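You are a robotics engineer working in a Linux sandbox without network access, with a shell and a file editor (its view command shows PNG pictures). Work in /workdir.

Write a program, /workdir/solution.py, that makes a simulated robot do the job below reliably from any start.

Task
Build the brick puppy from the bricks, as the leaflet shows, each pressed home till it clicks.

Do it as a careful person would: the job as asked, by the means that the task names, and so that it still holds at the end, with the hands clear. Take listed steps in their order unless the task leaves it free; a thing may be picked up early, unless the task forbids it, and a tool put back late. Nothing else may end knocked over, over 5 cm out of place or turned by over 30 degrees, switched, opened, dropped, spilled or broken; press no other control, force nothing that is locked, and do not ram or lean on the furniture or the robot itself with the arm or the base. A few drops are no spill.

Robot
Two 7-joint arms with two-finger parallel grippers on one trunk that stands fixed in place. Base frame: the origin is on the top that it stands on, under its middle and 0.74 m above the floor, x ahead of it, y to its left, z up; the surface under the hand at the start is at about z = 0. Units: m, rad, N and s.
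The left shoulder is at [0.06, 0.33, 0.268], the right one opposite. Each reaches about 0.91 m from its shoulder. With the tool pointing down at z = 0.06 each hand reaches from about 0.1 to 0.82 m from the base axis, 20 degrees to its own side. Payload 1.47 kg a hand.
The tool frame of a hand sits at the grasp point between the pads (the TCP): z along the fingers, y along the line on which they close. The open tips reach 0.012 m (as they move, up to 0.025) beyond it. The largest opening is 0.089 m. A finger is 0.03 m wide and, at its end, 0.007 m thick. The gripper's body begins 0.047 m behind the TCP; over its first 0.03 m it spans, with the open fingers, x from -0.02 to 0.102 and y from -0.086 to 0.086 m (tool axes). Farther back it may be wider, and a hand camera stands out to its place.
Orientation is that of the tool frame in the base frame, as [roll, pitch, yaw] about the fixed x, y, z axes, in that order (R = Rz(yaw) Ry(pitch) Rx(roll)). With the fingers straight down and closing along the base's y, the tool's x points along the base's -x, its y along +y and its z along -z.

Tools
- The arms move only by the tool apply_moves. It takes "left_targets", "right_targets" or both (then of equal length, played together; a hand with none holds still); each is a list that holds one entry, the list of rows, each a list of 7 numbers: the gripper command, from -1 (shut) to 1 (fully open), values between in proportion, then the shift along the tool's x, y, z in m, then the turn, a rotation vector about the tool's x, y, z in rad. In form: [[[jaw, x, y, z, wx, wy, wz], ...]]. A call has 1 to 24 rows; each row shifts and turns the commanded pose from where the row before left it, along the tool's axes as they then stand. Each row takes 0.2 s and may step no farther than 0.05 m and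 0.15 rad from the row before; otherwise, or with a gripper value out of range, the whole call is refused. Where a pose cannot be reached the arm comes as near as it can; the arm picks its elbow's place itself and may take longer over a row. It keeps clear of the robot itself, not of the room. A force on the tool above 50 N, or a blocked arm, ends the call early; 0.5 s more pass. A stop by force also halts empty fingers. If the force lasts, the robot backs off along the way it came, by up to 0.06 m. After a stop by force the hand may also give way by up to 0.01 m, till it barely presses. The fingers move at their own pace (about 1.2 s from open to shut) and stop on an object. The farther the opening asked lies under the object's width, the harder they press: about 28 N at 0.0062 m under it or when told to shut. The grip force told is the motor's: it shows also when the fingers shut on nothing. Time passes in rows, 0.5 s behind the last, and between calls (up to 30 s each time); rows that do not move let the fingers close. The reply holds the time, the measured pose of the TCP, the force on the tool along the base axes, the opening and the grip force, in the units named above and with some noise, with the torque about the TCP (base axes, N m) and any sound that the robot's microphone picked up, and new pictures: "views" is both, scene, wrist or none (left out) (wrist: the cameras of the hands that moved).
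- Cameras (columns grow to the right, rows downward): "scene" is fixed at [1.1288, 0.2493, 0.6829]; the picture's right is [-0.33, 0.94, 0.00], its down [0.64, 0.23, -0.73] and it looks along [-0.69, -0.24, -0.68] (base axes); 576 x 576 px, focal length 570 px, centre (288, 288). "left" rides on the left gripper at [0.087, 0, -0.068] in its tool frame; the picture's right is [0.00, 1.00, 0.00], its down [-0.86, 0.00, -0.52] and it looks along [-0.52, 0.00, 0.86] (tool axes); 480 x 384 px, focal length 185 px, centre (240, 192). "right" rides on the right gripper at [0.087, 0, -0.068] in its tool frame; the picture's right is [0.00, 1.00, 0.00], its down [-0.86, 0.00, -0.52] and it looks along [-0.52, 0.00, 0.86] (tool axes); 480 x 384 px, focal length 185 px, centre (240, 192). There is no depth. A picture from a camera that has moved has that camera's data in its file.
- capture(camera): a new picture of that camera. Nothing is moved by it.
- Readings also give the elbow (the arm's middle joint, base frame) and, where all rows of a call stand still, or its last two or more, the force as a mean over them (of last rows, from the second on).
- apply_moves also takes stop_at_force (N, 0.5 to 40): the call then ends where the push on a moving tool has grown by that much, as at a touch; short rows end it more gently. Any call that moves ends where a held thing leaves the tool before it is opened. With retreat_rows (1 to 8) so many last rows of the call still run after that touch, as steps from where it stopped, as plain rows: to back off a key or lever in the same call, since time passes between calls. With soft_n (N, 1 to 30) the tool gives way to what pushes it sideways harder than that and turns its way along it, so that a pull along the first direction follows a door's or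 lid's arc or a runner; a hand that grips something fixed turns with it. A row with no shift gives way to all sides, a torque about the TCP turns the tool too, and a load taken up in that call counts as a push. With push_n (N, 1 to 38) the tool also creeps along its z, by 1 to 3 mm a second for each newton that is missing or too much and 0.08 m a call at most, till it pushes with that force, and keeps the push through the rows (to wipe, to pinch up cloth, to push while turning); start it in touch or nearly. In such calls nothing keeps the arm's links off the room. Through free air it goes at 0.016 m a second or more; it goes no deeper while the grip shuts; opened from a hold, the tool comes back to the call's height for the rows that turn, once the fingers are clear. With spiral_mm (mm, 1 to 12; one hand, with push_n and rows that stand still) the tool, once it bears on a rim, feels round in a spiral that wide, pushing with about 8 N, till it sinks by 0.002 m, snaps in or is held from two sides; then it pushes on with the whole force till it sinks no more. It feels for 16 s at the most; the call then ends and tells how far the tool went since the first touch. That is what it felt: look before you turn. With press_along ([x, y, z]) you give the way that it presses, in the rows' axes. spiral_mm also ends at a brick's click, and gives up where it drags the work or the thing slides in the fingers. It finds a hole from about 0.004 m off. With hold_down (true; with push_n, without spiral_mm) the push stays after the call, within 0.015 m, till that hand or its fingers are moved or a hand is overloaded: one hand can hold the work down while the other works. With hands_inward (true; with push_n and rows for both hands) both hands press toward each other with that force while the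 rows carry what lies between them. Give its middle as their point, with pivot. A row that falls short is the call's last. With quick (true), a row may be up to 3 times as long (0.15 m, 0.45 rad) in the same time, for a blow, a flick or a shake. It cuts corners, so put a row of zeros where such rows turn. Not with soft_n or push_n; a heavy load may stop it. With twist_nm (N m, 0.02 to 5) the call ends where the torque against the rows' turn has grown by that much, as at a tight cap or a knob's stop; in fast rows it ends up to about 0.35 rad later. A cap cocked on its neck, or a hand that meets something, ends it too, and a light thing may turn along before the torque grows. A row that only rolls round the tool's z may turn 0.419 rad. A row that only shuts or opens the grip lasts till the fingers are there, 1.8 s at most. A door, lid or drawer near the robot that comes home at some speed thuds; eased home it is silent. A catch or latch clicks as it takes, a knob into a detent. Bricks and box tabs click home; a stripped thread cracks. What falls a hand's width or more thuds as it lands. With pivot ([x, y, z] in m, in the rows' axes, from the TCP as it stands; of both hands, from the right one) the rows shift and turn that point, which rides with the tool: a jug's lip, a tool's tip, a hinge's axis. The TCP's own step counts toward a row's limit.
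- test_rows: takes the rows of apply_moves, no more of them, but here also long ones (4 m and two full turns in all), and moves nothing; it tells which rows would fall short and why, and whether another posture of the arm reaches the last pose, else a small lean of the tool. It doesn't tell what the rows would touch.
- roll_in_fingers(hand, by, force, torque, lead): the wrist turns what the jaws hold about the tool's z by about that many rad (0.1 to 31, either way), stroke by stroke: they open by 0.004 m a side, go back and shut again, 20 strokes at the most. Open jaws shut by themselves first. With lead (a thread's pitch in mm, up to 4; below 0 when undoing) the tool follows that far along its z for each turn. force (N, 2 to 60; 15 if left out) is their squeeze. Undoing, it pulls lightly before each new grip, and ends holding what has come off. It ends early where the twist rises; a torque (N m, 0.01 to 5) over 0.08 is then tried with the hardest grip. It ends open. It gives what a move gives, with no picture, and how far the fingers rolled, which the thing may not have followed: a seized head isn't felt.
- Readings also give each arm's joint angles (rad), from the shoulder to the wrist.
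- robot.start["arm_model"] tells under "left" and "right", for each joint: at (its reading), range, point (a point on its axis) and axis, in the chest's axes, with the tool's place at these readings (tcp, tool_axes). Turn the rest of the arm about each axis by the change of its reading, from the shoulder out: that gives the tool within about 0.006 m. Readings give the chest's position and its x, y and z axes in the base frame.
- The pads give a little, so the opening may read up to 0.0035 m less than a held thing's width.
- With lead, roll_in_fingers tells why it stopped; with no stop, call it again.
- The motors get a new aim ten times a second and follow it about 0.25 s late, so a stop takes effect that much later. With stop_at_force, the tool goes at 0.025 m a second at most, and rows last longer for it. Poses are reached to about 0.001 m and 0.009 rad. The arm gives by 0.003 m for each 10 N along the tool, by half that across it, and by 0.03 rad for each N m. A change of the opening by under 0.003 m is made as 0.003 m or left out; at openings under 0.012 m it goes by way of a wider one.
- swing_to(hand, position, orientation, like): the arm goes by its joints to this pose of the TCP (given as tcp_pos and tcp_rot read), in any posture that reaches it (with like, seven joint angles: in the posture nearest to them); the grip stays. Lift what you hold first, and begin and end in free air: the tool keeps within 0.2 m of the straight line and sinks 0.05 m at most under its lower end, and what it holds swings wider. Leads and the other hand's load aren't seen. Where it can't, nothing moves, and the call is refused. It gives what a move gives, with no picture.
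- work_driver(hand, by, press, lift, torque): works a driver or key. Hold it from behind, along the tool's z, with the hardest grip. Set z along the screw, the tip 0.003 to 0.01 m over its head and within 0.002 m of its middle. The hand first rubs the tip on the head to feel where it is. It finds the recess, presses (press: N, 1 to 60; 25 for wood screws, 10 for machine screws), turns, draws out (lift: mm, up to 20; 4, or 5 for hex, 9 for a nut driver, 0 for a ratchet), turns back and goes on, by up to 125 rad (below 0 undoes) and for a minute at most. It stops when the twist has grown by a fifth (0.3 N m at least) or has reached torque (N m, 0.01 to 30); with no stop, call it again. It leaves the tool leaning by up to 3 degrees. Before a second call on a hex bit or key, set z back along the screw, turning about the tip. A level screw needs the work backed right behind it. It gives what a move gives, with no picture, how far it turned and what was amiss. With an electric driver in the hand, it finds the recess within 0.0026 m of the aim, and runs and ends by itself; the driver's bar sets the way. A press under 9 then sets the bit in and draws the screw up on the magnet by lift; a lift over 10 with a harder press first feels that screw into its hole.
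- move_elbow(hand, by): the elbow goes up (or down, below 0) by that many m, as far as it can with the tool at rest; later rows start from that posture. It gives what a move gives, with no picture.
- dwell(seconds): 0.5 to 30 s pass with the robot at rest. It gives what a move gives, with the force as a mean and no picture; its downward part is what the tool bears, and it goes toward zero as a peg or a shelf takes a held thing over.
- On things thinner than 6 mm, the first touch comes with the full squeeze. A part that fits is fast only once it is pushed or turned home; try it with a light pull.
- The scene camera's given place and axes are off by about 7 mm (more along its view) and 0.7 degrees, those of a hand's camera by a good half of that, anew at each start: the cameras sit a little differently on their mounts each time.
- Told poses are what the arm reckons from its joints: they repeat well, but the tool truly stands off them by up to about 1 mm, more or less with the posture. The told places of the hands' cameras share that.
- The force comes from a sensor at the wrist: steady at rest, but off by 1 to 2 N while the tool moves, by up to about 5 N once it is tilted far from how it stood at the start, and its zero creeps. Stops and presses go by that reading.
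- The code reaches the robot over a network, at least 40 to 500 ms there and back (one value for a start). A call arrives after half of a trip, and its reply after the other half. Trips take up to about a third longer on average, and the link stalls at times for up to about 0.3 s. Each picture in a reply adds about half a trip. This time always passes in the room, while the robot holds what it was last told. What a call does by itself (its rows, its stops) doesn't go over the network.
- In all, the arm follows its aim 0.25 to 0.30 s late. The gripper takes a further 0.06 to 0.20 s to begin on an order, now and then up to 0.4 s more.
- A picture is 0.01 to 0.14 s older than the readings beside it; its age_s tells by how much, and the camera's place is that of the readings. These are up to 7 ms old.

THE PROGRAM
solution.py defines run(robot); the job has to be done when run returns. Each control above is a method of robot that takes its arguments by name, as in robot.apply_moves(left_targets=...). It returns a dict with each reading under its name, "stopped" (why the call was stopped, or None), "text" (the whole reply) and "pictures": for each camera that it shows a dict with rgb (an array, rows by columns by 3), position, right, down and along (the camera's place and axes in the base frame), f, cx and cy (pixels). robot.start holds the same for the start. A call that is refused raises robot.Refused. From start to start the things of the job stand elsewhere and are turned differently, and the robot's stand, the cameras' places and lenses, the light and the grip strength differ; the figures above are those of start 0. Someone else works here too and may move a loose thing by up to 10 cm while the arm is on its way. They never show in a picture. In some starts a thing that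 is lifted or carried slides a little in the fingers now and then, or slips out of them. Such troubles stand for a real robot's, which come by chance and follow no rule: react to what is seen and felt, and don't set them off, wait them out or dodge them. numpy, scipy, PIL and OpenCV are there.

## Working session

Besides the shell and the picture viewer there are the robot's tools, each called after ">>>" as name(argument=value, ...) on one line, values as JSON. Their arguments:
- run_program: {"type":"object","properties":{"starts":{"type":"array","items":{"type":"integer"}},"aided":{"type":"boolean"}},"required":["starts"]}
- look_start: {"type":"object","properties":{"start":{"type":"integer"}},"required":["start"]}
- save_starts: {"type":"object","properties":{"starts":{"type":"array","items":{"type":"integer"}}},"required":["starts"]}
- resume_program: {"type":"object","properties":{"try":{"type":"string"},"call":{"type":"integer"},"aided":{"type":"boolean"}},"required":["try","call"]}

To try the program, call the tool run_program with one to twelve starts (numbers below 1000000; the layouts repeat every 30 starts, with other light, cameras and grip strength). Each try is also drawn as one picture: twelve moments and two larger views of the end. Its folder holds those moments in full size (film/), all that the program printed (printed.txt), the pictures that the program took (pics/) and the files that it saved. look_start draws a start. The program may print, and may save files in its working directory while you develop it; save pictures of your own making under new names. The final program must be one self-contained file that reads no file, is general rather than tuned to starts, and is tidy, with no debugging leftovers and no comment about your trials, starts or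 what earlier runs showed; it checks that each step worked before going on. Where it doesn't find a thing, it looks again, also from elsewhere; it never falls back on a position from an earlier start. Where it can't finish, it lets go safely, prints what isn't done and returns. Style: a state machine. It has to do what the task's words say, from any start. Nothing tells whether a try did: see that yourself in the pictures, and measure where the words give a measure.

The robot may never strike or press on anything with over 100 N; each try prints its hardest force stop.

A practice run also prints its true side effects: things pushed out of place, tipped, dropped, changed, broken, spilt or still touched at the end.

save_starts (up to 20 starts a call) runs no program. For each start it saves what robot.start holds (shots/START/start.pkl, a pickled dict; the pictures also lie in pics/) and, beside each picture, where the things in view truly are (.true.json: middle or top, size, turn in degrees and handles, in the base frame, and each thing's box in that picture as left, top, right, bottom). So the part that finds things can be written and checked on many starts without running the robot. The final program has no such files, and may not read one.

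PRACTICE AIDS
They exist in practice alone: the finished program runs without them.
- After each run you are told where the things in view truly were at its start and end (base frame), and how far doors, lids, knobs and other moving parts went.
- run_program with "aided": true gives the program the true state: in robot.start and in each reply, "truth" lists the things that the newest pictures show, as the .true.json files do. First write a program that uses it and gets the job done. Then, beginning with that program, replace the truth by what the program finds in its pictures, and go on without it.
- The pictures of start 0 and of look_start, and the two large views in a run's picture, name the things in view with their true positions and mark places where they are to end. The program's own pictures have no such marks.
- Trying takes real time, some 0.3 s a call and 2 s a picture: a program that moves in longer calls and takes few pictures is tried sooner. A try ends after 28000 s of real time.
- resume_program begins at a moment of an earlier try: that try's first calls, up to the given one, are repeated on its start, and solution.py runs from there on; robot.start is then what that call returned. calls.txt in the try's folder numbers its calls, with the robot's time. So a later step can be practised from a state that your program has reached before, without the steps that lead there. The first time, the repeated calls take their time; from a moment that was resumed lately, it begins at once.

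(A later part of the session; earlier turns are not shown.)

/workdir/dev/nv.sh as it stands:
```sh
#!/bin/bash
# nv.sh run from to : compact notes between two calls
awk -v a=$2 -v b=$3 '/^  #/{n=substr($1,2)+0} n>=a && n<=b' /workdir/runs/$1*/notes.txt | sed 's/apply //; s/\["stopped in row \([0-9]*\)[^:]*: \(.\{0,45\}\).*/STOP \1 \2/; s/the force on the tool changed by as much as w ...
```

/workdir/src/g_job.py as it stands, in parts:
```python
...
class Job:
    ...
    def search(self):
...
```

```bash
cd /workdir; dev/nv.sh 015_start32 547 555; dev/nv.sh 015_start51 326 362 | grep -v "STATE CH\|STATE APP\|STATE REC"; for r in 33 34 51; do echo $r; grep -A12 "STATE PRESS 1[23]" runs/015_start$r/notes.txt | sed 's/apply //; s/\["stopped.*/STOP/; s/,//g' | awk '/#/{printf "%s/%s%s ", $(NF>13?8:6),$0~/click/?"C":"",""} /STATE/{printf "\n%s ",$2 $3}' >/dev/null; done; cat > /tmp/p5.py <<'E'
import sys,re,glob
for f in sorted(glob.glob('/workdir/runs/'+sys.argv[1]+'*/notes.txt')):
    print(f); on=False; line=''
    for l in open(f):
        if l.startswith('STATE'):
            if line: print(line)
            line=''; on=l.split()[1].startswith('PRESS')
            if on: line=' '.join(l.split()[1:3])+': '; z0=None
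        elif on and l.startswith('  #'):
            m=re.search(r'\[([-\d.]+), ([-\d.]+), ([-\d.]+)\] F \[([-\d.]+), ([-\d.]+), ([-\d.]+)\]',l)
            if not m: continue
            if "'stop_at_force': 3" in l: z0=float(m[3]); line+='%.1f '%(z0*1000)
            elif z0: line+='%.1f/%.0f%s '%((z0-float(m[3]))*1000,float(m[6]),'C' if 'click' in l else '')
E
python /tmp/p5.py 015_start3[34]; python /tmp/p5.py 015_start51
```

```text
  #547 L 724.3 t3 [.3794 .1903 0.14] F [0.1 0.2 -0.2] w .0316 STOP 10 touch
  #548 L 725.5  [.3792 .1903 .1399] F [-0.4 1.0 5.1] w .0316 
  #549 L 726.7  [.3792 .1905 .1396] F [-1.1 -1.0 8.0] w .0316 
  #550 L 727.9  [.3788 .1901 .1384] F [-0.8 -1.0 11.7] w .0316 
  #551 L 729.1  [.3787 .1898 .1382] F [-1.1 1.6 17.5] w .0316 
  #552 L 730.1  [.3785 0.19 .1382] F [-0.3 -0.4 18.3] w .0316 
  #553 L 732.8  [.3786 .1899 .1389] F [-0.1 0.2 -2.0] w .0316 
  #554 L 733.5  [.3781 .1901 .1434] F [-0.1 0.2 -2.2] w .0316 
  #555 L 734.4  [.3782 0.19 .1432] F [-0.1 0.2 -2.2] w .0316 
HELD brown tile [ 0.5 -0.3 27.5] tilt 0 
STATE ALIGN 13 brown tile 
  #326 R 482.2  [.3195 .1277 .1329] F [-0.6 -0.8 -0.1] w .0465 
  #327 swing R 484.8  [.4467 -.1666 .4283] F [-0.6 -0.7 -0.2] w .0465 
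  #328 swing L 487.1  [.3119 .1879 .3101] F [0.4 0.4 0.7] w .0465 
  #329 swing L 489.4  [.0923 .0784 0.21] F [0.5 0.5 0.8] w .0465 
  #330 REFUSED swing_to it found no way there; nothing moved
  #331 REFUSED swing_to it found no way there; nothing moved
SETBACK no way to the brown 2x2 brick
  #332 L 490.7  [.0924 .0785 0.21] F [0.6 0.5 0.8] w .0465 
  #333 L 491.8  [.0924 .0785 0.21] F [0.5 0.6 0.8] w .0465 
  #334 swing L 495.6  [.0705 .1401 .2426] F [0.5 -0.1 0.5] w .0465 
  #335 swing L 496.8  [-.0079 .1445 .2214] F [0.4 0.7 0.9] w .0465 
  #336 REFUSED swing_to it found no way there; nothing moved
  #337 REFUSED swing_to it found no way there; nothing moved
SETBACK no way to the brown 2x2 brick
  #338 L 498.1  [-.0076 .1444 .2211] F [0.4 0.7 0.7] w .0465 
  #339 L 499.0  [-.0076 .1444 .2211] F [0.4 0.7 0.7] w .0465 
  #340 REFUSED swing_to it found no way there; nothing moved
  #341 REFUSED swing_to it found no way there; nothing moved
SETBACK no way to the brown 2x2 brick
  #342 L 500.6  [-.0076 .1444 .2211] F [0.4 0.6 0.8] w .0465 
  #343 L 501.5  [-.0076 .1444 .2211] F [0.4 0.6 0.7] w .0465 
  #344 swing L 503.4  [-.0761 .1867 .1319] F [0.3 0.2 0.8] w .0465 
  #345 REFUSED swing_to it found no way there; nothing moved
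  #346 REFUSED swing_to it found no way there; nothing moved
SETBACK no way to the brown 2x2 brick
  #347 L 505.0  [-.0757 .1866 .1589] F [0.3 0.5 0.6] w .0465 
  #348 L 505.9  [-.0757 .1866 .1587] F [0.3 0.6 0.6] w .0465 
  #349 swing L 509.4  [-.0445 .153 .172] F [0.3 0.5 0.6] w .0465 
  #350 swing L 511.0  [-.0057 .1355 .1063] F [0.6 0.3 0.6] w .0465 
  #351 L 511.9  [-.0058 .1354 .1064] F [0.4 0.4 0.5] w .0465 
STATE GRASP 7 brown 2x2 brick RELAY lean 0.25
  #352 L 514.8  [-.006 .1357 .0718] F [0.4 0.2 0.6] w .0465 
  #353 L 516.9 t6 [-.0062 .1352 .038] F [0.5 0.6 0.7] w .0465 
  #354 L 517.7  [-.0063 .1357 .036] F [0.5 0.4 0.7] w .0465 
  #355 L 519.4  [-.0063 .1356 .0361] F [0.6 0.3 0.9] w .0317 
  #356 L 520.9  [-.0065 .1357 .0855] F [0.5 0.4 0.5] w .0317 
STATE SET_DOWN 7 brown 2x2 brick 
  #357 swing L 523.9  [.2193 .0727 .125] F [0.3 0.3 0.5] w .0317 
  #358 swing L 527.2  [.2091 .0499 .0808] F [0.3 0.4 0.7] w .0317 
  #359 L 528.3  [.2091 .0498 .0481] F [0.1 -0.2 0.6] w .0317 
  #360 L 531.7 t3 [.2098 .0493 .0359] F [0.1 0.5 0.5] w .0317 STOP 14 touch
  #361 L 533.2  [.2098 .0492 .0359] F [0.1 0.4 0.7] w .0455 
  #362 L 534.7  [.2092 .0503 .1062] F [0.2 0.3 0.8] w .0455 
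33
34
51
/workdir/runs/015_start33/notes.txt
PRESS 0: 43.8 0.0/6 0.0/11 0.0/15 0.3/19 0.3/1 -3.6/-0 -3.8/0 
PRESS 0: 42.4 0.1/5 0.4/8 3.1/9 3.1/15C 2.7/1 
PRESS 1: 42.5 0.1/6 0.4/9 3.1/10C 3.1/1 
PRESS 2: 42.8 0.1/6 0.4/10 2.5/11 3.0/17C 3.2/0 
PRESS 3: 61.6 0.2/5 0.6/8 3.3/8C 3.3/1 
PRESS 4: 62.0 0.6/4 1.5/9 3.6/8C 3.7/0 
PRESS 5: 81.9 0.0/6 0.2/11 0.3/16 0.3/17 0.3/17 0.3/19 0.1/1 -4.2/0 -4.5/0 
PRESS 5: 81.0 0.1/5 0.4/8 2.8/10 3.3/13C 3.3/1 
PRESS 6: 80.9 0.1/6 0.7/11 3.1/9C 3.1/1 
PRESS 7: 82.0 0.1/6 0.2/12 3.5/9 4.3/14 4.4/18C 4.4/1 
PRESS 8: 101.2 0.0/6 0.0/11 0.1/15 0.1/17 0.2/17 0.2/19 0.4/20 0.5/0 -5.1/0 -5.0/0 
PRESS 8: 100.3 0.1/5 0.5/10 0.9/13 3.6/12C 3.3/2 
PRESS 9: 93.9 0.1/6 1.0/7 3.1/11C 3.1/1 
PRESS 10: 106.2 0.2/6 0.5/9 2.6/11 3.4/15C 3.3/1 
PRESS 11: 124.8 0.0/6 0.5/9 2.8/10 2.9/17 2.9/18 2.9/19 3.1/1C 
PRESS 12: 126.0 0.1/5 0.5/9 2.5/10 3.5/14 3.6/16 3.6/18C 3.6/0 
PRESS 13: 141.1 0.7/3 1.3/8 2.7/9 2.7/15 2.8/16 2.9/19 2.8/0 
PRESS_TOP 13: 141.7 0.3/4 0.5/8 2.0/10C 1.7/0 -7.5/-1 
/workdir/runs/015_start34/notes.txt
PRESS 0: 42.9 0.1/4 0.4/8 0.8/10 3.1/11 3.1/15 3.1/18 3.1/19 3.1/1C 
PRESS 1: 43.1 0.1/5 0.4/9 0.6/9 3.3/10 3.3/14C 3.5/1 
PRESS 2: 43.2 -0.2/4 -0.2/8 -0.2/12 -0.2/14 -0.3/16 -0.3/17 -0.3/18 -0.2/19 0.1/0 -5.3/0 -5.2/0 
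PRESS 2: 42.0 0.0/3 0.2/8 0.3/9 0.5/13 3.3/13C 3.3/1 
PRESS 3: 63.0 0.0/5 0.0/8 0.0/12 0.1/16 0.1/17 0.1/17 0.2/19 0.4/20 0.5/1 -4.7/-0 -4.8/-0 
PRESS 3: 61.7 0.1/4 0.4/7 2.1/8 3.0/11C 3.0/1 
PRESS 4: 61.9 0.1/4 0.4/8 0.7/10 3.2/10 3.2/14 3.3/18 3.3/19 3.2/1C 
PRESS 5: 81.2 0.3/4 0.6/8 2.8/8 3.4/14C 3.4/1 
PRESS 6: 81.7 0.1/5 0.2/10 0.1/14 0.2/17 0.1/19 0.4/1 -4.2/-0 -4.2/-0 
PRESS 6: 81.1 0.0/5 0.0/11 -0.1/14 0.0/18 0.0/19 0.0/0 -5.0/-0 -4.9/-0 
PRESS 6: 80.6 0.2/4 0.7/9 2.7/8 3.2/13C 3.2/1 
PRESS 7: 81.0 0.1/5 0.7/10 2.7/10 3.2/15 3.2/16 3.2/19 3.1/0C 
PRESS 8: 100.4 0.2/4 0.5/8 0.9/10 3.2/10 3.2/15 3.3/17 3.3/18 3.3/20 3.4/1C 
PRESS 9: 94.1 0.0/4 0.3/8 0.5/10 3.4/11 3.4/14 3.5/18 3.6/18C 3.6/1 
PRESS 10: 106.6 0.0/4 0.2/8 0.3/9 0.7/13 3.0/13 3.0/16 3.0/18 3.0/19 3.1/0C 
PRESS 11: 125.8 0.1/4 0.4/7 0.8/10 3.3/10C 3.3/1 
PRESS 12: 126.0 0.2/4 0.4/8 1.0/12 3.6/13C 3.5/3 
PRESS 13: 140.8 0.8/4 1.2/8 1.5/11 2.7/14 2.7/17 2.7/19 2.7/0 
PRESS_TOP 13: 141.2 0.1/4 0.2/8 1.9/10C 1.5/0 -8.0/-1 
/workdir/runs/015_start51/notes.txt
PRESS 0: 43.8 0.0/6 0.0/10 0.0/14 0.1/18 0.2/18 0.4/19 0.8/-0 -4.0/0 -3.9/-0 
PRESS 0: 42.7 0.1/5 0.5/10 2.5/9 3.5/12C 3.1/1 
PRESS 1: 42.7 0.1/5 0.5/9 2.3/9 3.1/14C 3.1/1 
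PRESS 2: 42.3 0.3/9 0.5/13 3.2/15C 3.2/1 
PRESS 3: 62.3 0.0/5 0.0/10 0.0/15 0.0/18 0.1/18 0.3/19 0.6/-1 -4.5/0 -4.4/0 
PRESS 3: 60.9 0.0/5 0.5/10 1.9/9 3.0/12C 2.8/0 
PRESS 4: 61.9 0.0/6 2.3/9 3.3/12C 3.3/2 
PRESS 5: 81.2 0.5/4 1.4/10 3.9/10C 3.8/1 
PRESS 6: 81.2 0.2/5 0.4/10 1.7/9 3.0/12 3.0/18 3.1/19 3.1/0C 
PRESS 7: 81.0 0.4/7 1.6/9 3.2/13C 3.2/1 
PRESS 8: 100.2 0.1/4 0.4/9 0.9/12 3.3/12 3.3/17 3.4/19 3.2/1 
PRESS_TOP 8: 112.1 0.5/5 0.3/7C -0.2/1 -9.5/-0 
PRESS 9: 94.2 0.5/6 1.1/10 3.2/12 3.3/17 3.4/18C 3.7/2 
PRESS 10: 106.9 0.3/7 0.7/11 3.1/12 3.5/17C 3.6/2 
PRESS 11: 125.7 0.4/6 1.1/10 3.3/11 3.6/18 3.7/20 3.7/4 
PRESS_TOP 11: 138.4 0.5/6 0.4/10 0.7/15C 0.5/1 -9.4/1 
PRESS 12: 125.3 0.2/7 0.5/11 3.2/12 3.4/15 3.6/20C 3.5/1 
PRESS 13: 140.7 1.0/5 1.5/10 2.4/13 2.5/20 2.4/2 
PRESS_TOP 13: 142.1 0.4/5 0.6/10 2.4/12C 2.1/2 -7.5/1 
```

```bash
cd /workdir; ls; ls src dev runs; wc -l src/*; cat src/a_model.py
```

```text
__pycache__
dev
pics
runs
shots
solution.py
src
start0
v
dev:
build.sh
colours.py
data.py
exp_cam.py
exp_press.py
exp_probe.py
exp_survey.py
hard.py
kin0.py
lib0.py
mock.py
mont.py
nv.sh
ortho.py
rect.py
t_mount.py
t_room.py
t_view.py
tables.pkl
tables.py
trace.py
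truthworld.py
wrap.py

runs:
003_start8
004_start8
005_start8
006_start8
007_start8
008_start8
009_start30
009_start31
010_start31
011_start32
011_start33
012_start32
013_start32
014_start32
015_start32
015_start33
015_start34
015_start51

src:
a_model.py
b_motion.py
c_room.py
e_world.py
f_plan.py
g_job.py
  185 src/a_model.py
  407 src/b_motion.py
  196 src/c_room.py
   54 src/e_world.py
  277 src/f_plan.py
  312 src/g_job.py
 1431 total
"""Builds the brick puppy of the leaflet on its base plate.

The job is a state machine (class Job, at the end). It rests on a model of the parts, a motion
planner for the two arms, and camera code that fits the part models to the pictures.
Poses are 4 x 4 matrices in the base frame; units are m, rad and N.
"""
from dataclasses import dataclass
from enum import Enum, auto

import cv2
import numpy as np
from scipy.optimize import least_squares
from scipy.sparse.csgraph import dijkstra
from scipy.spatial.distance import cdist
from scipy.spatial.transform import Rotation

# ----------------------------------------------------------------------------------------------
# Geometry
# ----------------------------------------------------------------------------------------------

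X, Y, Z = np.eye(3)
QUARTER = np.pi / 2


def rot(axis, angle):
    """Rotation matrices about the x (0), y (1) or z (2) axis, for one angle or an array."""
    angle = np.asarray(angle, float)
    i, j = (axis + 1) % 3, (axis + 2) % 3
    m = np.zeros(angle.shape + (3, 3))
    m[..., axis, axis] = 1
    m[..., i, i] = m[..., j, j] = np.cos(angle)
    m[..., j, i] = np.sin(angle)
    m[..., i, j] = -np.sin(angle)
    return m


def pose(position=(0, 0, 0), rotation=np.eye(3)):
    m = np.eye(4)
    m[:3, :3], m[:3, 3] = rotation, position
    return m


def flat(x, y, yaw, z=0.0):
    return pose((x, y, z), rot(2, yaw))


def twist(six):
    """The pose made of a shift and a rotation vector."""
    return pose(six[:3], Rotation.from_rotvec(six[3:]).as_matrix())


def shifted(frame, by):
    return pose(by) @ frame


def inverse(frame):
    return pose(-frame[:3, :3].T @ frame[:3, 3], frame[:3, :3].T)


def apply(frame, points):
    return np.asarray(points) @ frame[:3, :3].T + frame[:3, 3]


def yaw_of(frame):
    return np.arctan2(frame[1, 0], frame[0, 0])


def wrap(angle, period=2 * np.pi):
    return (angle + period / 2) % period - period / 2


def turn_between(a, b):
    """The rotation vector from pose a to pose b, in the axes of a."""
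    return Rotation.from_matrix(a[:3, :3].T @ b[:3, :3]).as_rotvec()


def apart(a, b):
    """The distance between two poses, seen from above."""
    return np.linalg.norm(a[:2, 3] - b[:2, 3])


def tilt_of(frame):
    return np.arccos(np.clip(frame[2, 2], -1, 1))


def norm(vectors):
    return np.linalg.norm(vectors, axis=-1)


# ----------------------------------------------------------------------------------------------
# The parts and the leaflet's steps
# ----------------------------------------------------------------------------------------------

PITCH = 0.016
PLAY = 0.0002
BRICK_HEIGHT = 0.0192
PLATE_HEIGHT = 0.0064
STUD_HEIGHT = 0.0042
STUD_RADIUS = 0.0047
HOLE_RADIUS = 0.0031
SLOPE_LIP = 0.0064


class Part:
    """A kind of part. Its origin is the middle of its underside; a slope falls toward +x."""

    def __init__(self, name, colour, columns, rows, height, top='studs'):
        self.name, self.colour, self.height, self.top = name, colour, height, top
        a, b = (columns * PITCH - PLAY) / 2, (rows * PITCH - PLAY) / 2
        self.half = np.array([a, b])
        if top == 'slope':
            profile = [(-a, 0), (a, 0), (a, SLOPE_LIP), (0, height), (-a, height)]
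        else:
            profile = [(-a, 0), (a, 0), (a, height), (-a, height)]
        n = len(profile)
        self.corners = np.array([(x, y, z) for y in (-b, b) for x, z in profile])
        self.faces = [list(range(n)), list(range(2 * n - 1, n - 1, -1))]
        self.faces += [[i, i + n, (i + 1) % n + n, (i + 1) % n] for i in range(n)]
        normals = np.array([np.cross(*np.diff(self.corners[f[:3]], axis=0)) for f in self.faces])
        self.normals = normals / norm(normals)[:, None]
        self.offsets = np.sum(self.normals * self.corners[[f[0] for f in self.faces]], axis=1)
        studded = {'studs': columns, 'slope': 1, 'smooth': 0}[top]
        self.studs = np.array([((i - (columns - 1) / 2) * PITCH, (j - (rows - 1) / 2) * PITCH,
                                height) for i in range(studded) for j in range(rows)]).reshape(-1, 3)
        self.full_height = height + (STUD_HEIGHT if studded else 0)
        self.middle = np.array([0, 0, height / 2])
        self.period = 2 * np.pi if top == 'slope' else QUARTER if columns == rows else np.pi

    def alike(self, frame):
        """The poses in which the part looks just as it does in this one."""
        return [frame @ flat(0, 0, a) for a in np.arange(0, 2 * np.pi - 0.1, self.period)]

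    def box(self, frame):
        """An upright box round the part: its pose and half sizes."""
        points = apply(frame, np.vstack([self.corners, self.studs + STUD_HEIGHT * Z]))
        level = frame[:3, np.argmin(abs(frame[2, :3]))]
        axes = flat(0, 0, np.arctan2(level[1], level[0]))
        local = points @ axes[:3, :3]
        return axes @ pose((local.max(0) + local.min(0)) / 2), np.ptp(local, axis=0) / 2


BASE = Part('base plate', 'green', 12, 6, PLATE_HEIGHT)
WHITE = Part('white 2x2 brick', 'white', 2, 2, BRICK_HEIGHT)
ORANGE = Part('orange 2x2 brick', 'orange', 2, 2, BRICK_HEIGHT)
BROWN2 = Part('brown 2x2 brick', 'brown', 2, 2, BRICK_HEIGHT)
BROWN3 = Part('brown 2x3 brick', 'brown', 3, 2, BRICK_HEIGHT)
BROWN4 = Part('brown 2x4 brick', 'brown', 4, 2, BRICK_HEIGHT)
BLACK4 = Part('black 2x4 brick', 'black', 4, 2, BRICK_HEIGHT)
TAIL = Part('white slope', 'white', 2, 2, BRICK_HEIGHT, 'slope')
SNOUT = Part('beige slope', 'beige', 2, 2, BRICK_HEIGHT, 'slope')
COLLAR = Part('red 2x2 plate', 'red', 2, 2, PLATE_HEIGHT)
TILE = Part('brown tile', 'brown', 2, 2, PLATE_HEIGHT, 'smooth')
PARTS = (WHITE, ORANGE, BROWN2, BROWN3, BROWN4, BLACK4, TAIL, SNOUT, COLLAR, TILE)


@dataclass(eq=False)
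class Step:
    """One part of a leaflet step. All parts sit on the plate's long middle line."""
    number: int
    part: Part
    column: float           # its middle, in studs from the plate's tail end
    level: int              # its underside, in plate heights over the table
    yaw: float = 0.0
    grip_shift: float = 0.0  # along the part, to keep the fingers off a wider neighbour

    @property
    def place(self):
        return flat((self.column - 6) * PITCH, 0, self.yaw, self.level * PLATE_HEIGHT)


LEAFLET_STEPS = (
    Step(2, WHITE, 3, 1), Step(2, WHITE, 7, 1), Step(2, ORANGE, 10, 1),
    Step(3, BROWN3, 3.5, 4), Step(3, BROWN3, 6.5, 4),
    Step(4, WHITE, 5, 7),
    Step(5, BROWN2, 3, 7), Step(5, BROWN2, 7, 7),
    Step(6, TAIL, 3, 10), Step(6, COLLAR, 7, 10),
    Step(7, BROWN4, 7, 11),
    Step(8, BLACK4, 6, 14, yaw=QUARTER), Step(8, SNOUT, 8, 14, grip_shift=0.003),
    Step(9, TILE, 6, 17),
)

# The leaflet leans back on a stand. Its origin is the middle of its lower edge; +y is behind it.
LEAFLET_HALF_WIDTH = 0.21
LEAFLET_TOP = np.array([0.135, 0.265])
LEAFLET_DEPTH = 0.193
```

```bash
cd /workdir; cat src/b_motion.py
```

```text
# ----------------------------------------------------------------------------------------------
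# The arms: kinematics, shape and moves
# ----------------------------------------------------------------------------------------------

SHOULDER = np.array([0.06, -0.33, 0.268])
UPPER_ARM = np.array([0.0525, 0, 0.293])
FOREARM = np.array([-0.0775, 0, 0.3425])
WRIST = np.array([-0.076, 0, 0.247])
FLANGE_TO_TOOL = np.diag([-1.0, -1.0, 1.0])
POINTING_DOWN = np.diag([-1.0, 1.0, -1.0])
WIDEST = 0.0888
FINGER_HALF_WIDTH = 0.015
JOINT_WEIGHTS = np.array([1, 1.5, 0.7, 1.2, 0.4, 0.4, 0.15])
WRIST_SWIVELS = np.array([0, .06, -.06, .15, -.15, .3, -.3, .5, -.5, .8, -.8, 1.2, -1.2])

# Balls (x, y, z, radius) that cover links 1 to 6 of the right arm, each in its link's frame.
LINK_BALLS = [np.array(balls) for balls in (
    [(0, -.052, 0, .052)],
    [(0, -.045, .07, .052), (0, -.015, .13, .052), (0, 0, .19, .048)],
    [(.02, 0, .245, .055), (.0525, .045, .293, .052), (.0525, -.045, .293, .052)],
    [(-.05, 0, .07, .065), (-.0775, 0, .14, .048), (-.0775, 0, .21, .048)],
    [(0, .035, -.06, .045), (0, -.035, -.06, .045), (0, .04, 0, .045), (0, -.04, 0, .045)],
    [(-.076, 0, -.005, .05), (-.076, 0, .055, .043)])]
INNER_BALLS = sum(map(len, LINK_BALLS[:2]))
ARM_BALLS = sum(map(len, LINK_BALLS[:4]))
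HAND_BALLS = np.array([
    (0, .024, -.073, .03), (0, -.024, -.073, .03), (0, .015, -.11, .037), (0, -.015, -.11, .037),
    (0, 0, -.15, .044), (-.04, 0, -.103, .028), (.092, 0, -.083, .021), (.06, 0, -.105, .013)])


def tip_reach(opening):
    """How far the finger tips stand beyond the TCP."""
    return np.interp(opening, [0, .016, .032, .045, .06, .075, WIDEST],
                     [.0246, .0252, .0247, .0234, .0211, .0172, .0121])


def tool_balls(opening):
    """Balls that cover the gripper, in the tool frame."""
    tip, inner = tip_reach(opening), opening / 2
    finger = [(x, inner + y, tip - back, r) for x in (-.01, 0, .01)
              for y, back, r in ((.0035, .005, .005), (.006, .018, .007), (.007, .034, .008))]
    finger += [(0, inner + .014, tip - .053, .018), (0, .75 * inner + .04, 1.5 * tip - .088, .013)]
    finger = np.array(finger)
    return np.vstack([HAND_BALLS, finger, finger * [1, -1, 1, 1]])


def tool_rotation(heading, lean=0.0):
    """Fingers down, the camera facing the heading; a positive lean lifts the camera's side."""
    return rot(2, heading) @ POINTING_DOWN @ rot(1, lean)


def turned(rotations, vectors):
    return np.einsum('...ij,...j->...i', rotations, vectors)


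class Chain:
    """The kinematics of one arm. The left arm is the mirror image of the right."""

    def __init__(self, hand, limits):
        self.mirror = np.array([1.0, -1.0 if hand == 'left' else 1.0, 1.0])
        self.shoulder = SHOULDER * self.mirror
        self.limits = np.array(limits)

    def _links(self, q):
        axes, links = np.eye(3), []
        origin = np.broadcast_to(SHOULDER, q.shape[:-1] + (3,))
        for joint in range(6):
            if joint in (3, 4):
                origin = origin + axes @ (UPPER_ARM if joint == 3 else FOREARM)
            axes = axes @ rot(1 if joint % 2 else 2, q[..., joint])
            links.append((axes, origin))
        return links, (axes @ rot(2, q[..., 6]) @ FLANGE_TO_TOOL, origin + axes @ WRIST)

    def tool(self, q):
        axes, origin = self._links(np.asarray(q))[1]
        return pose(origin * self.mirror, axes * np.outer(self.mirror, self.mirror))

    def balls(self, q, carried):
        """Middles (postures, balls, 3) and radii of the arm's balls and those on its tool."""
        links, tool = self._links(q)
        groups = LINK_BALLS + [carried * [*self.mirror, 1]]
        middles = [origin[:, None] + balls[:, :3] @ axes.transpose(0, 2, 1)
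                   for (axes, origin), balls in zip(links + [tool], groups)]
        return np.concatenate(middles, axis=1) * self.mirror, np.vstack(groups)[:, 3]

    def postures(self, frames):
        """Joint angles (poses, choices, 7) that reach the poses, and how awkward each is."""
        frames = np.asarray(frames)
        flange = frames[:, :3, :3] * np.outer(self.mirror, self.mirror) @ FLANGE_TO_TOOL
        reach = frames[:, :3, 3] * self.mirror - SHOULDER
        to_flange = reach - WRIST[2] * flange[:, :, 2]
        level, in_plane = (np.arctan2(np.sum(across * flange[:, :, 0], 1), np.sum(across * flange[:, :, 1], 1))
                           for across in (np.cross(Z, to_flange), np.cross(to_flange, flange[:, :, 2])))
        q7 = np.column_stack([level[:, None] + WRIST_SWIVELS, in_plane[:, None] + WRIST_SWIVELS[:3]])
        wrist_side, shoulder_side = np.repeat([[1, 1, -1, -1], [1, -1, 1, -1]], q7.shape[1], axis=1)
        q7 = np.tile(q7, 4)
        axes6 = flange[:, None] @ rot(2, -q7)
        to_wrist = reach[:, None] - axes6 @ WRIST
        upper, fore = norm(UPPER_ARM), norm(FOREARM)
        bend = (norm(to_wrist) ** 2 - upper ** 2 - fore ** 2) / (2 * upper * fore)
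        straight = np.arctan2(UPPER_ARM[0], UPPER_ARM[2]) - np.arctan2(FOREARM[0], FOREARM[2])
        q4 = straight + np.arccos(bend.clip(-1, 1))
        in4 = rot(1, -q4) @ UPPER_ARM + FOREARM
        in6 = turned(axes6.swapaxes(-1, -2), to_wrist)
        fold = in4[..., 2] / np.hypot(in6[..., 0], in6[..., 2])
        q6 = wrist_side * np.arccos(fold.clip(-1, 1)) - np.arctan2(in6[..., 0], in6[..., 2])
        in5 = turned(rot(1, q6), in6)
        q5 = np.arctan2(0, in4[..., 0]) - np.arctan2(in5[..., 1], in5[..., 0])
        axes3 = axes6 @ rot(1, -q6) @ rot(2, -q5) @ rot(1, -q4)
        q1 = np.arctan2(shoulder_side * axes3[..., 1, 2], shoulder_side * axes3[..., 0, 2])
        q2 = shoulder_side * np.arccos(axes3[..., 2, 2].clip(-1, 1))
        q3 = np.arctan2(shoulder_side * axes3[..., 2, 1], -shoulder_side * axes3[..., 2, 0])
        q = np.stack([q1, q2, q3, q4, wrap(q5), wrap(q6), wrap(q7)], axis=-1)
        room = np.minimum(q - self.limits[:, 0], self.limits[:, 1] - q)
        cost = (0.6 * abs(q3) + 0.3 * abs(q[..., 4]) + 3 * (0.25 - room).clip(0).sum(-1)
                + 2 * (straight + 0.6 - q4).clip(0))
        usable = (bend < 0.994) & (abs(fold) < 1 + 1e-9) & (room.min(-1) > 0.04) & (abs(q3) < 1.5)
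        return q, np.where(usable, cost, np.inf)


class Arm:
    """One arm: its latest readings and its moves."""

    def __init__(self, robot, hand):
        self.robot, self.hand = robot, hand
        self.chain = Chain(hand, robot.start['arm_model'][hand]['range'])
        self.jaw, self.clicks = 1.0, 0
        self._read(robot.start)

    def _read(self, reply):
        def reading(name):
            return np.array(reply[f'{self.hand}_{name}'], float)
        self.tool = pose(reading('tcp_pos'), Rotation.from_euler('xyz', reading('tcp_rot')).as_matrix())
        self.joints, self.force = reading('joint angles'), reading('ft_force')
        self.opening = float(reading('grip_width'))
        self.stopped = reply['stopped']
        self.clicks += sum(line.count('click') for line in reply['text'].splitlines() if 'heard' in line)

    def _play(self, steps, views='none', **options):
        rows = [[self.jaw, *map(float, step)] for step in steps]
        reply = self.robot.apply_moves(**{f'{self.hand}_targets': [rows]}, views=views, **options)
        self._read(reply)
        return reply

    def _at(self, goal):
        return not self.stopped and norm(self.tool[:3, 3] - goal[:3, 3]) < 0.008

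    def picture(self):
        """Comes to rest and takes a picture with the hand's camera."""
        pictures = self._play(np.zeros((1, 6)), 'wrist').get('pictures') or {}
        return pictures.get(self.hand) or self.robot.capture(camera=self.hand)['pictures'][self.hand]

    def slide(self, goal, stride=0.02, touch=None):
        """Goes straight to the pose; with touch, stops at that force. Tells if it got there."""
        shift, turn = goal[:3, 3] - self.tool[:3, 3], turn_between(self.tool, goal)
        if norm(turn) < 0.009:
            turn = np.zeros(3)
        count = int(np.clip(np.ceil(max(norm(shift) / stride, norm(turn) / 0.1)), 1, 24))
        turns = Rotation.from_rotvec(np.outer(np.arange(count) / count, turn)).as_matrix()
        self._play([np.r_[axes.T @ shift, turn] / count for axes in self.tool[:3, :3] @ turns],
                   **({'stop_at_force': touch} if touch else {}))
        return self._at(goal)

    def shift(self, by, stride=0.02):
        return self.slide(shifted(self.tool, by), stride)

    def rise(self, by):
        return self.shift(by * Z)

    def settle(self, goal, within):
        """Goes to the pose and trims till the readings agree with it."""
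        for attempt in range(5):
            shift, turn = goal[:3, 3] - self.tool[:3, 3], turn_between(self.tool, goal)
            if np.all(abs(shift) < within) and norm(turn) < 0.014:
                break
            gain = 0.7 if attempt else 1.0
            self.slide(shifted(self.tool @ twist(np.r_[0, 0, 0, gain * turn]), gain * shift), 0.01)

    def feel_down(self, depth):
        """Sinks slowly by up to this depth. Tells if it touched something."""
        self.slide(shifted(self.tool, -depth * Z), 0.001, touch=3)
        return bool(self.stopped)

    def swing(self, joints):
        """Goes to the posture by the joints, in short legs. Tells if it got there."""
        legs = int(norm((joints - self.joints) * JOINT_WEIGHTS) / 1.1) + 1
        for posture in np.linspace(self.joints, joints, legs + 1)[1:]:
            goal = self.chain.tool(posture)
            try:
                self._read(self.robot.swing_to(
                    hand=self.hand, position=goal[:3, 3].tolist(), like=posture.tolist(),
                    orientation=Rotation.from_matrix(goal[:3, :3]).as_euler('xyz').tolist()))
            except self.robot.Refused:
                return False
            if not self._at(goal):
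                return False
        return True

    def raise_elbow(self):
        try:
            self._read(self.robot.move_elbow(hand=self.hand, by=0.05))
        except self.robot.Refused:
            pass

    def set_jaws(self, opening):
        jaw = float(np.clip(2 * opening / WIDEST - 1, -1, 1))
        if abs(jaw - self.jaw) > 0.02:
            self.jaw = jaw
            self._play(np.zeros((2, 6)))

    def press(self, force):
        """Presses down till a click or this force, and eases off. Gives how far the tool sank.

        The arm gives outward under a load, so the aim is drawn in, lest the plate be dragged.
        """
        start, rest, aim = self.tool[:3, 3], self.force, np.zeros(3)
        outward = (start - self.chain.shoulder) * [1, 1, 0]
        self.clicks = 0
        for _ in range(14):
            load = self.force - rest
            if self.clicks or load[2] > force:
                break
            down = np.clip(0.0005 * (force - load[2]), 0.001, 0.003)
            step = -down * (Z + 0.3 * outward / norm(outward)) + 0.0003 * load * [1, 1, 0]
            self.shift(step, 0.0012)
            aim += step
        self.shift(self.tool[:3, 3] - start - aim, 0.002)
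        return start[2] - self.tool[2, 3]

    def balls(self, postures=None):
        """Balls (x, y, z, radius) that cover the arm as it stands, or in these postures."""
        postures = self.joints[None] if postures is None else postures
        middles, radii = self.chain.balls(postures, tool_balls(self.opening))
        return np.column_stack([middles.reshape(-1, 3), np.tile(radii, len(postures))])


# ----------------------------------------------------------------------------------------------
# Planning round the things in the room
# ----------------------------------------------------------------------------------------------

# The robot's fixed parts: boxes (pose, half sizes) and rods (end, end, radius).
POLE_BRACKET = (pose((-0.018, 0, 0.075)), np.array([0.083, 0.028, 0.015]))
POLE_RODS = [((0, 0, -0.02), (0, 0, 0.02), 0.05), ((0, 0, 0.08), (-0.2, 0, 0.85), 0.025)]
COLUMN_RADIUS = 0.05
FLANGE_RADIUS = 0.064
TRAVEL_GAP = 0.02
# The robot refuses to come nearer than this to its columns, its other arm and that arm's shoulder.
COLUMN_GAP, ARM_GAP, SHOULDER_GAP = 0.018, 0.09, 0.14


def box_gap(points, frame, half):
    beyond = abs((points - frame[:3, 3]) @ frame[:3, :3]) - half
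    return norm(beyond.clip(0)) + beyond.max(-1).clip(max=0)


def rod_gap(points, start, end, radius):
    along = np.subtract(end, start)
    share = ((points - start) @ along / (along @ along)).clip(0, 1)
    return norm(points - start - share[..., None] * along) - radius


def ball_gap(points, balls):
    return (cdist(points.reshape(-1, 3), balls[:, :3]) - balls[:, 3]).min(-1).reshape(points.shape[:-1])


def leaflet_gap(points, frame):
    x, y, z = np.moveaxis(apply(inverse(frame), points), -1, 0)
    back, up = LEAFLET_TOP / norm(LEAFLET_TOP)
    across = np.max([z * back - y * up, z - LEAFLET_TOP[1], y - LEAFLET_DEPTH], axis=0)
    beyond = np.stack([abs(x) - LEAFLET_HALF_WIDTH, across], axis=-1)
    return norm(beyond.clip(0)) + beyond.max(-1).clip(max=0)


def column_rods(shoulder):
    foot = shoulder * [1, 1, 0]
    return [(foot, shoulder, COLUMN_RADIUS), (foot - 0.01 * Z, foot, FLANGE_RADIUS),
            (foot + (-0.04, 0, 0.04), foot + (-0.085, 0, 0.04), 0.025)]


def part_balls(part, grip):
    """Balls that cover a held part, in the tool frame."""
    xs = np.linspace(-1, 1, round(part.half[0] / 0.008)) * (part.half[0] - 0.008)
    middles = [(x, y, part.height / 2) for x in xs for y in (-0.008, 0.008)]
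    return np.column_stack([apply(grip, middles), np.full(len(middles), 0.012)])


@dataclass(eq=False)
class Reach:
    """A tool pose for an arm, with the pose that it is approached from and the posture there."""
    arm: Arm
    goal: np.ndarray
    hover: np.ndarray
    joints: np.ndarray
    cost: float


class Space:
    """The room as one arm meets it.

    tool: the balls on its tool; boxes: things that its hand keeps off; floor: the height that its
    fingers and their load keep over; others: balls that stand for the other arm.
    """

    def __init__(self, arm, room, tool, boxes=(), floor=-np.inf, others=None):
        self.arm, self.chain, self.room, self.tool = arm, arm.chain, room, tool
        self.boxes, self.floor, self.others = [*boxes, *room.clutter, POLE_BRACKET], floor, others
        self.far_shoulder = arm.chain.shoulder * [1, -1, 1]

    def gaps(self, q):
        """The least gap to anything, for each posture."""
        middles, radii = self.chain.balls(q, self.tool)
        gap = middles[..., 2] - np.where(radii > 0.0125, max(self.floor, 0), self.floor)
        for normal, offset in self.room.walls:
            gap = np.minimum(gap, offset - middles[..., :2] @ normal)
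        if self.room.leaflet is not None:
            gap = np.minimum(gap, leaflet_gap(middles, self.room.leaflet) - 0.006)
        for rod in POLE_RODS:
            gap = np.minimum(gap, rod_gap(middles, *rod))
        gap = np.minimum(gap, norm(middles - self.far_shoulder) - SHOULDER_GAP)
        if self.others is not None:
            gap = np.minimum(gap, ball_gap(middles, self.others) - ARM_GAP)
        outer = middles[:, ARM_BALLS:]
        near = [rod_gap(outer, *rod) - COLUMN_GAP
                for rod in column_rods(self.chain.shoulder) + column_rods(self.far_shoulder)]
        near += [box_gap(outer, *box) for box in self.boxes]
        near += [norm(outer - middles[:, i, None]) - radii[i] + 0.01 for i in range(INNER_BALLS)]
        gap[:, ARM_BALLS:] = np.minimum(gap[:, ARM_BALLS:], np.min(near, axis=0))
        return (gap - radii).min(-1)

    def reaches(self, goals, height, least=0.003):
        """For each goal the best way to reach it from so high over it, or None."""
        hovers = [shifted(goal, height * Z) for goal in goals]
        (at_goal, goal_cost), (at_hover, hover_cost) = map(self.chain.postures, (goals, hovers))
        change = abs(at_goal[:, :, None] - at_hover[:, None]).max(-1)
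        pairing = np.where(change < 0.7, hover_cost[:, None] + 2 * change, np.inf)
        at_hover = np.take_along_axis(at_hover, pairing.argmin(-1)[..., None], axis=1)
        cost = (goal_cost + pairing.min(-1)) / 2
        found = [None] * len(goals)
        ranked = np.argsort(cost, axis=1)
        for choices in (ranked[:, :1], ranked[:, 1:7]):
            pairs = [(i, j) for i, row in enumerate(choices) for j in row if np.isfinite(cost[i, j])
                     and (found[i] is None or found[i].cost > cost[i, j] + 0.3)]
            if not pairs:
                continue
            low, high = at_goal[tuple(zip(*pairs))], at_hover[tuple(zip(*pairs))]
            gaps = self.gaps(np.vstack([low, (2 * low + high) / 3, (low + 2 * high) / 3, high]))
            for (i, j), gap in zip(pairs, gaps.reshape(4, -1).T):
                total = cost[i, j] + 80 * max(0.0, least + 0.012 - gap.min())
                if gap.min() > least and gap[3] > 0.008 and (found[i] is None or total < found[i].cost):
                    found[i] = Reach(self.arm, goals[i], hovers[i], at_hover[i, j], total)
        return found

    def _waypoints(self, start, goal, rng):
        """Postures to pass through: the two ends lifted or moved aside, and random ones between."""
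        points = []
        for end in (start, goal):
            shifts = np.vstack([np.outer((0.04, 0.09, 0.16, 0.26), Z),
                                rng.uniform((-0.15, -0.15, 0), (0.15, 0.15, 0.15), (20, 3))])
            q, cost = self.chain.postures([shifted(self.chain.tool(end), shift) for shift in shifts])
            cost = 0.3 * cost + abs(q - end).sum(-1)
            points += [choices[c.argmin()] for choices, c in zip(q, cost) if np.isfinite(c.min())]
        between = start + rng.uniform(-0.1, 1.1, (90, 1)) * (goal - start)
        between[:, 6] = start[6] + rng.uniform(-0.1, 1.1, 90) * (goal[6] - start[6])
        noise = rng.normal(size=(90, 7)) * [1, 0.7, 0.5, 0.9, 0, 0.3, 1] * rng.uniform(0.1, 0.6, (90, 1))
        noise[:, 5] -= noise[:, 1] + noise[:, 3]
        limits = self.chain.limits
        return np.vstack(points + [(between + noise).clip(limits[:, 0] + 0.1, limits[:, 1] - 0.1)])

    def route(self, start, goal):
        """Postures that lead from start to goal in straight moves of the joints, or None."""
        ends = self.gaps(np.array([start, goal]))

        def margin(q):
            away = norm((q[:, None] - [start, goal]) * JOINT_WEIGHTS)
            eased = ends - 0.003 + 0.02 * (away - 0.1).clip(0)
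            return np.minimum(eased.min(-1), max(min(TRAVEL_GAP, ends.max()), 0.008))

        def passable(a, b):
            q = np.linspace(a, b, int(norm((b - a) * JOINT_WEIGHTS) / 0.025) + 3)
            return all(np.all(self.gaps(part) >= margin(part)) for part in (q[2::5], q))

        if passable(start, goal):
            return [goal]
        rng = np.random.default_rng(0)
        nodes = np.array([start, goal])
        for _ in range(2):
            more = self._waypoints(start, goal, rng)
            nodes = np.vstack([nodes, more[self.gaps(more) > margin(more)]])
            lengths = norm((nodes[:, None] - nodes) * JOINT_WEIGHTS) + 0.15
            checked = set()
            for _ in range(250):
                before = dijkstra(lengths, indices=0, return_predecessors=True)[1]
                path = [1]
                while path[0] > 0:
                    path.insert(0, before[path[0]])
                if path[0] < 0:
                    break
                for i, j in zip(path, path[1:]):
                    if (i, j) not in checked and not passable(nodes[i], nodes[j]):
                        lengths[i, j] = lengths[j, i] = np.inf
                        break
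                    checked.add((i, j))
                else:
                    return list(nodes[path[1:]])
        return None
```

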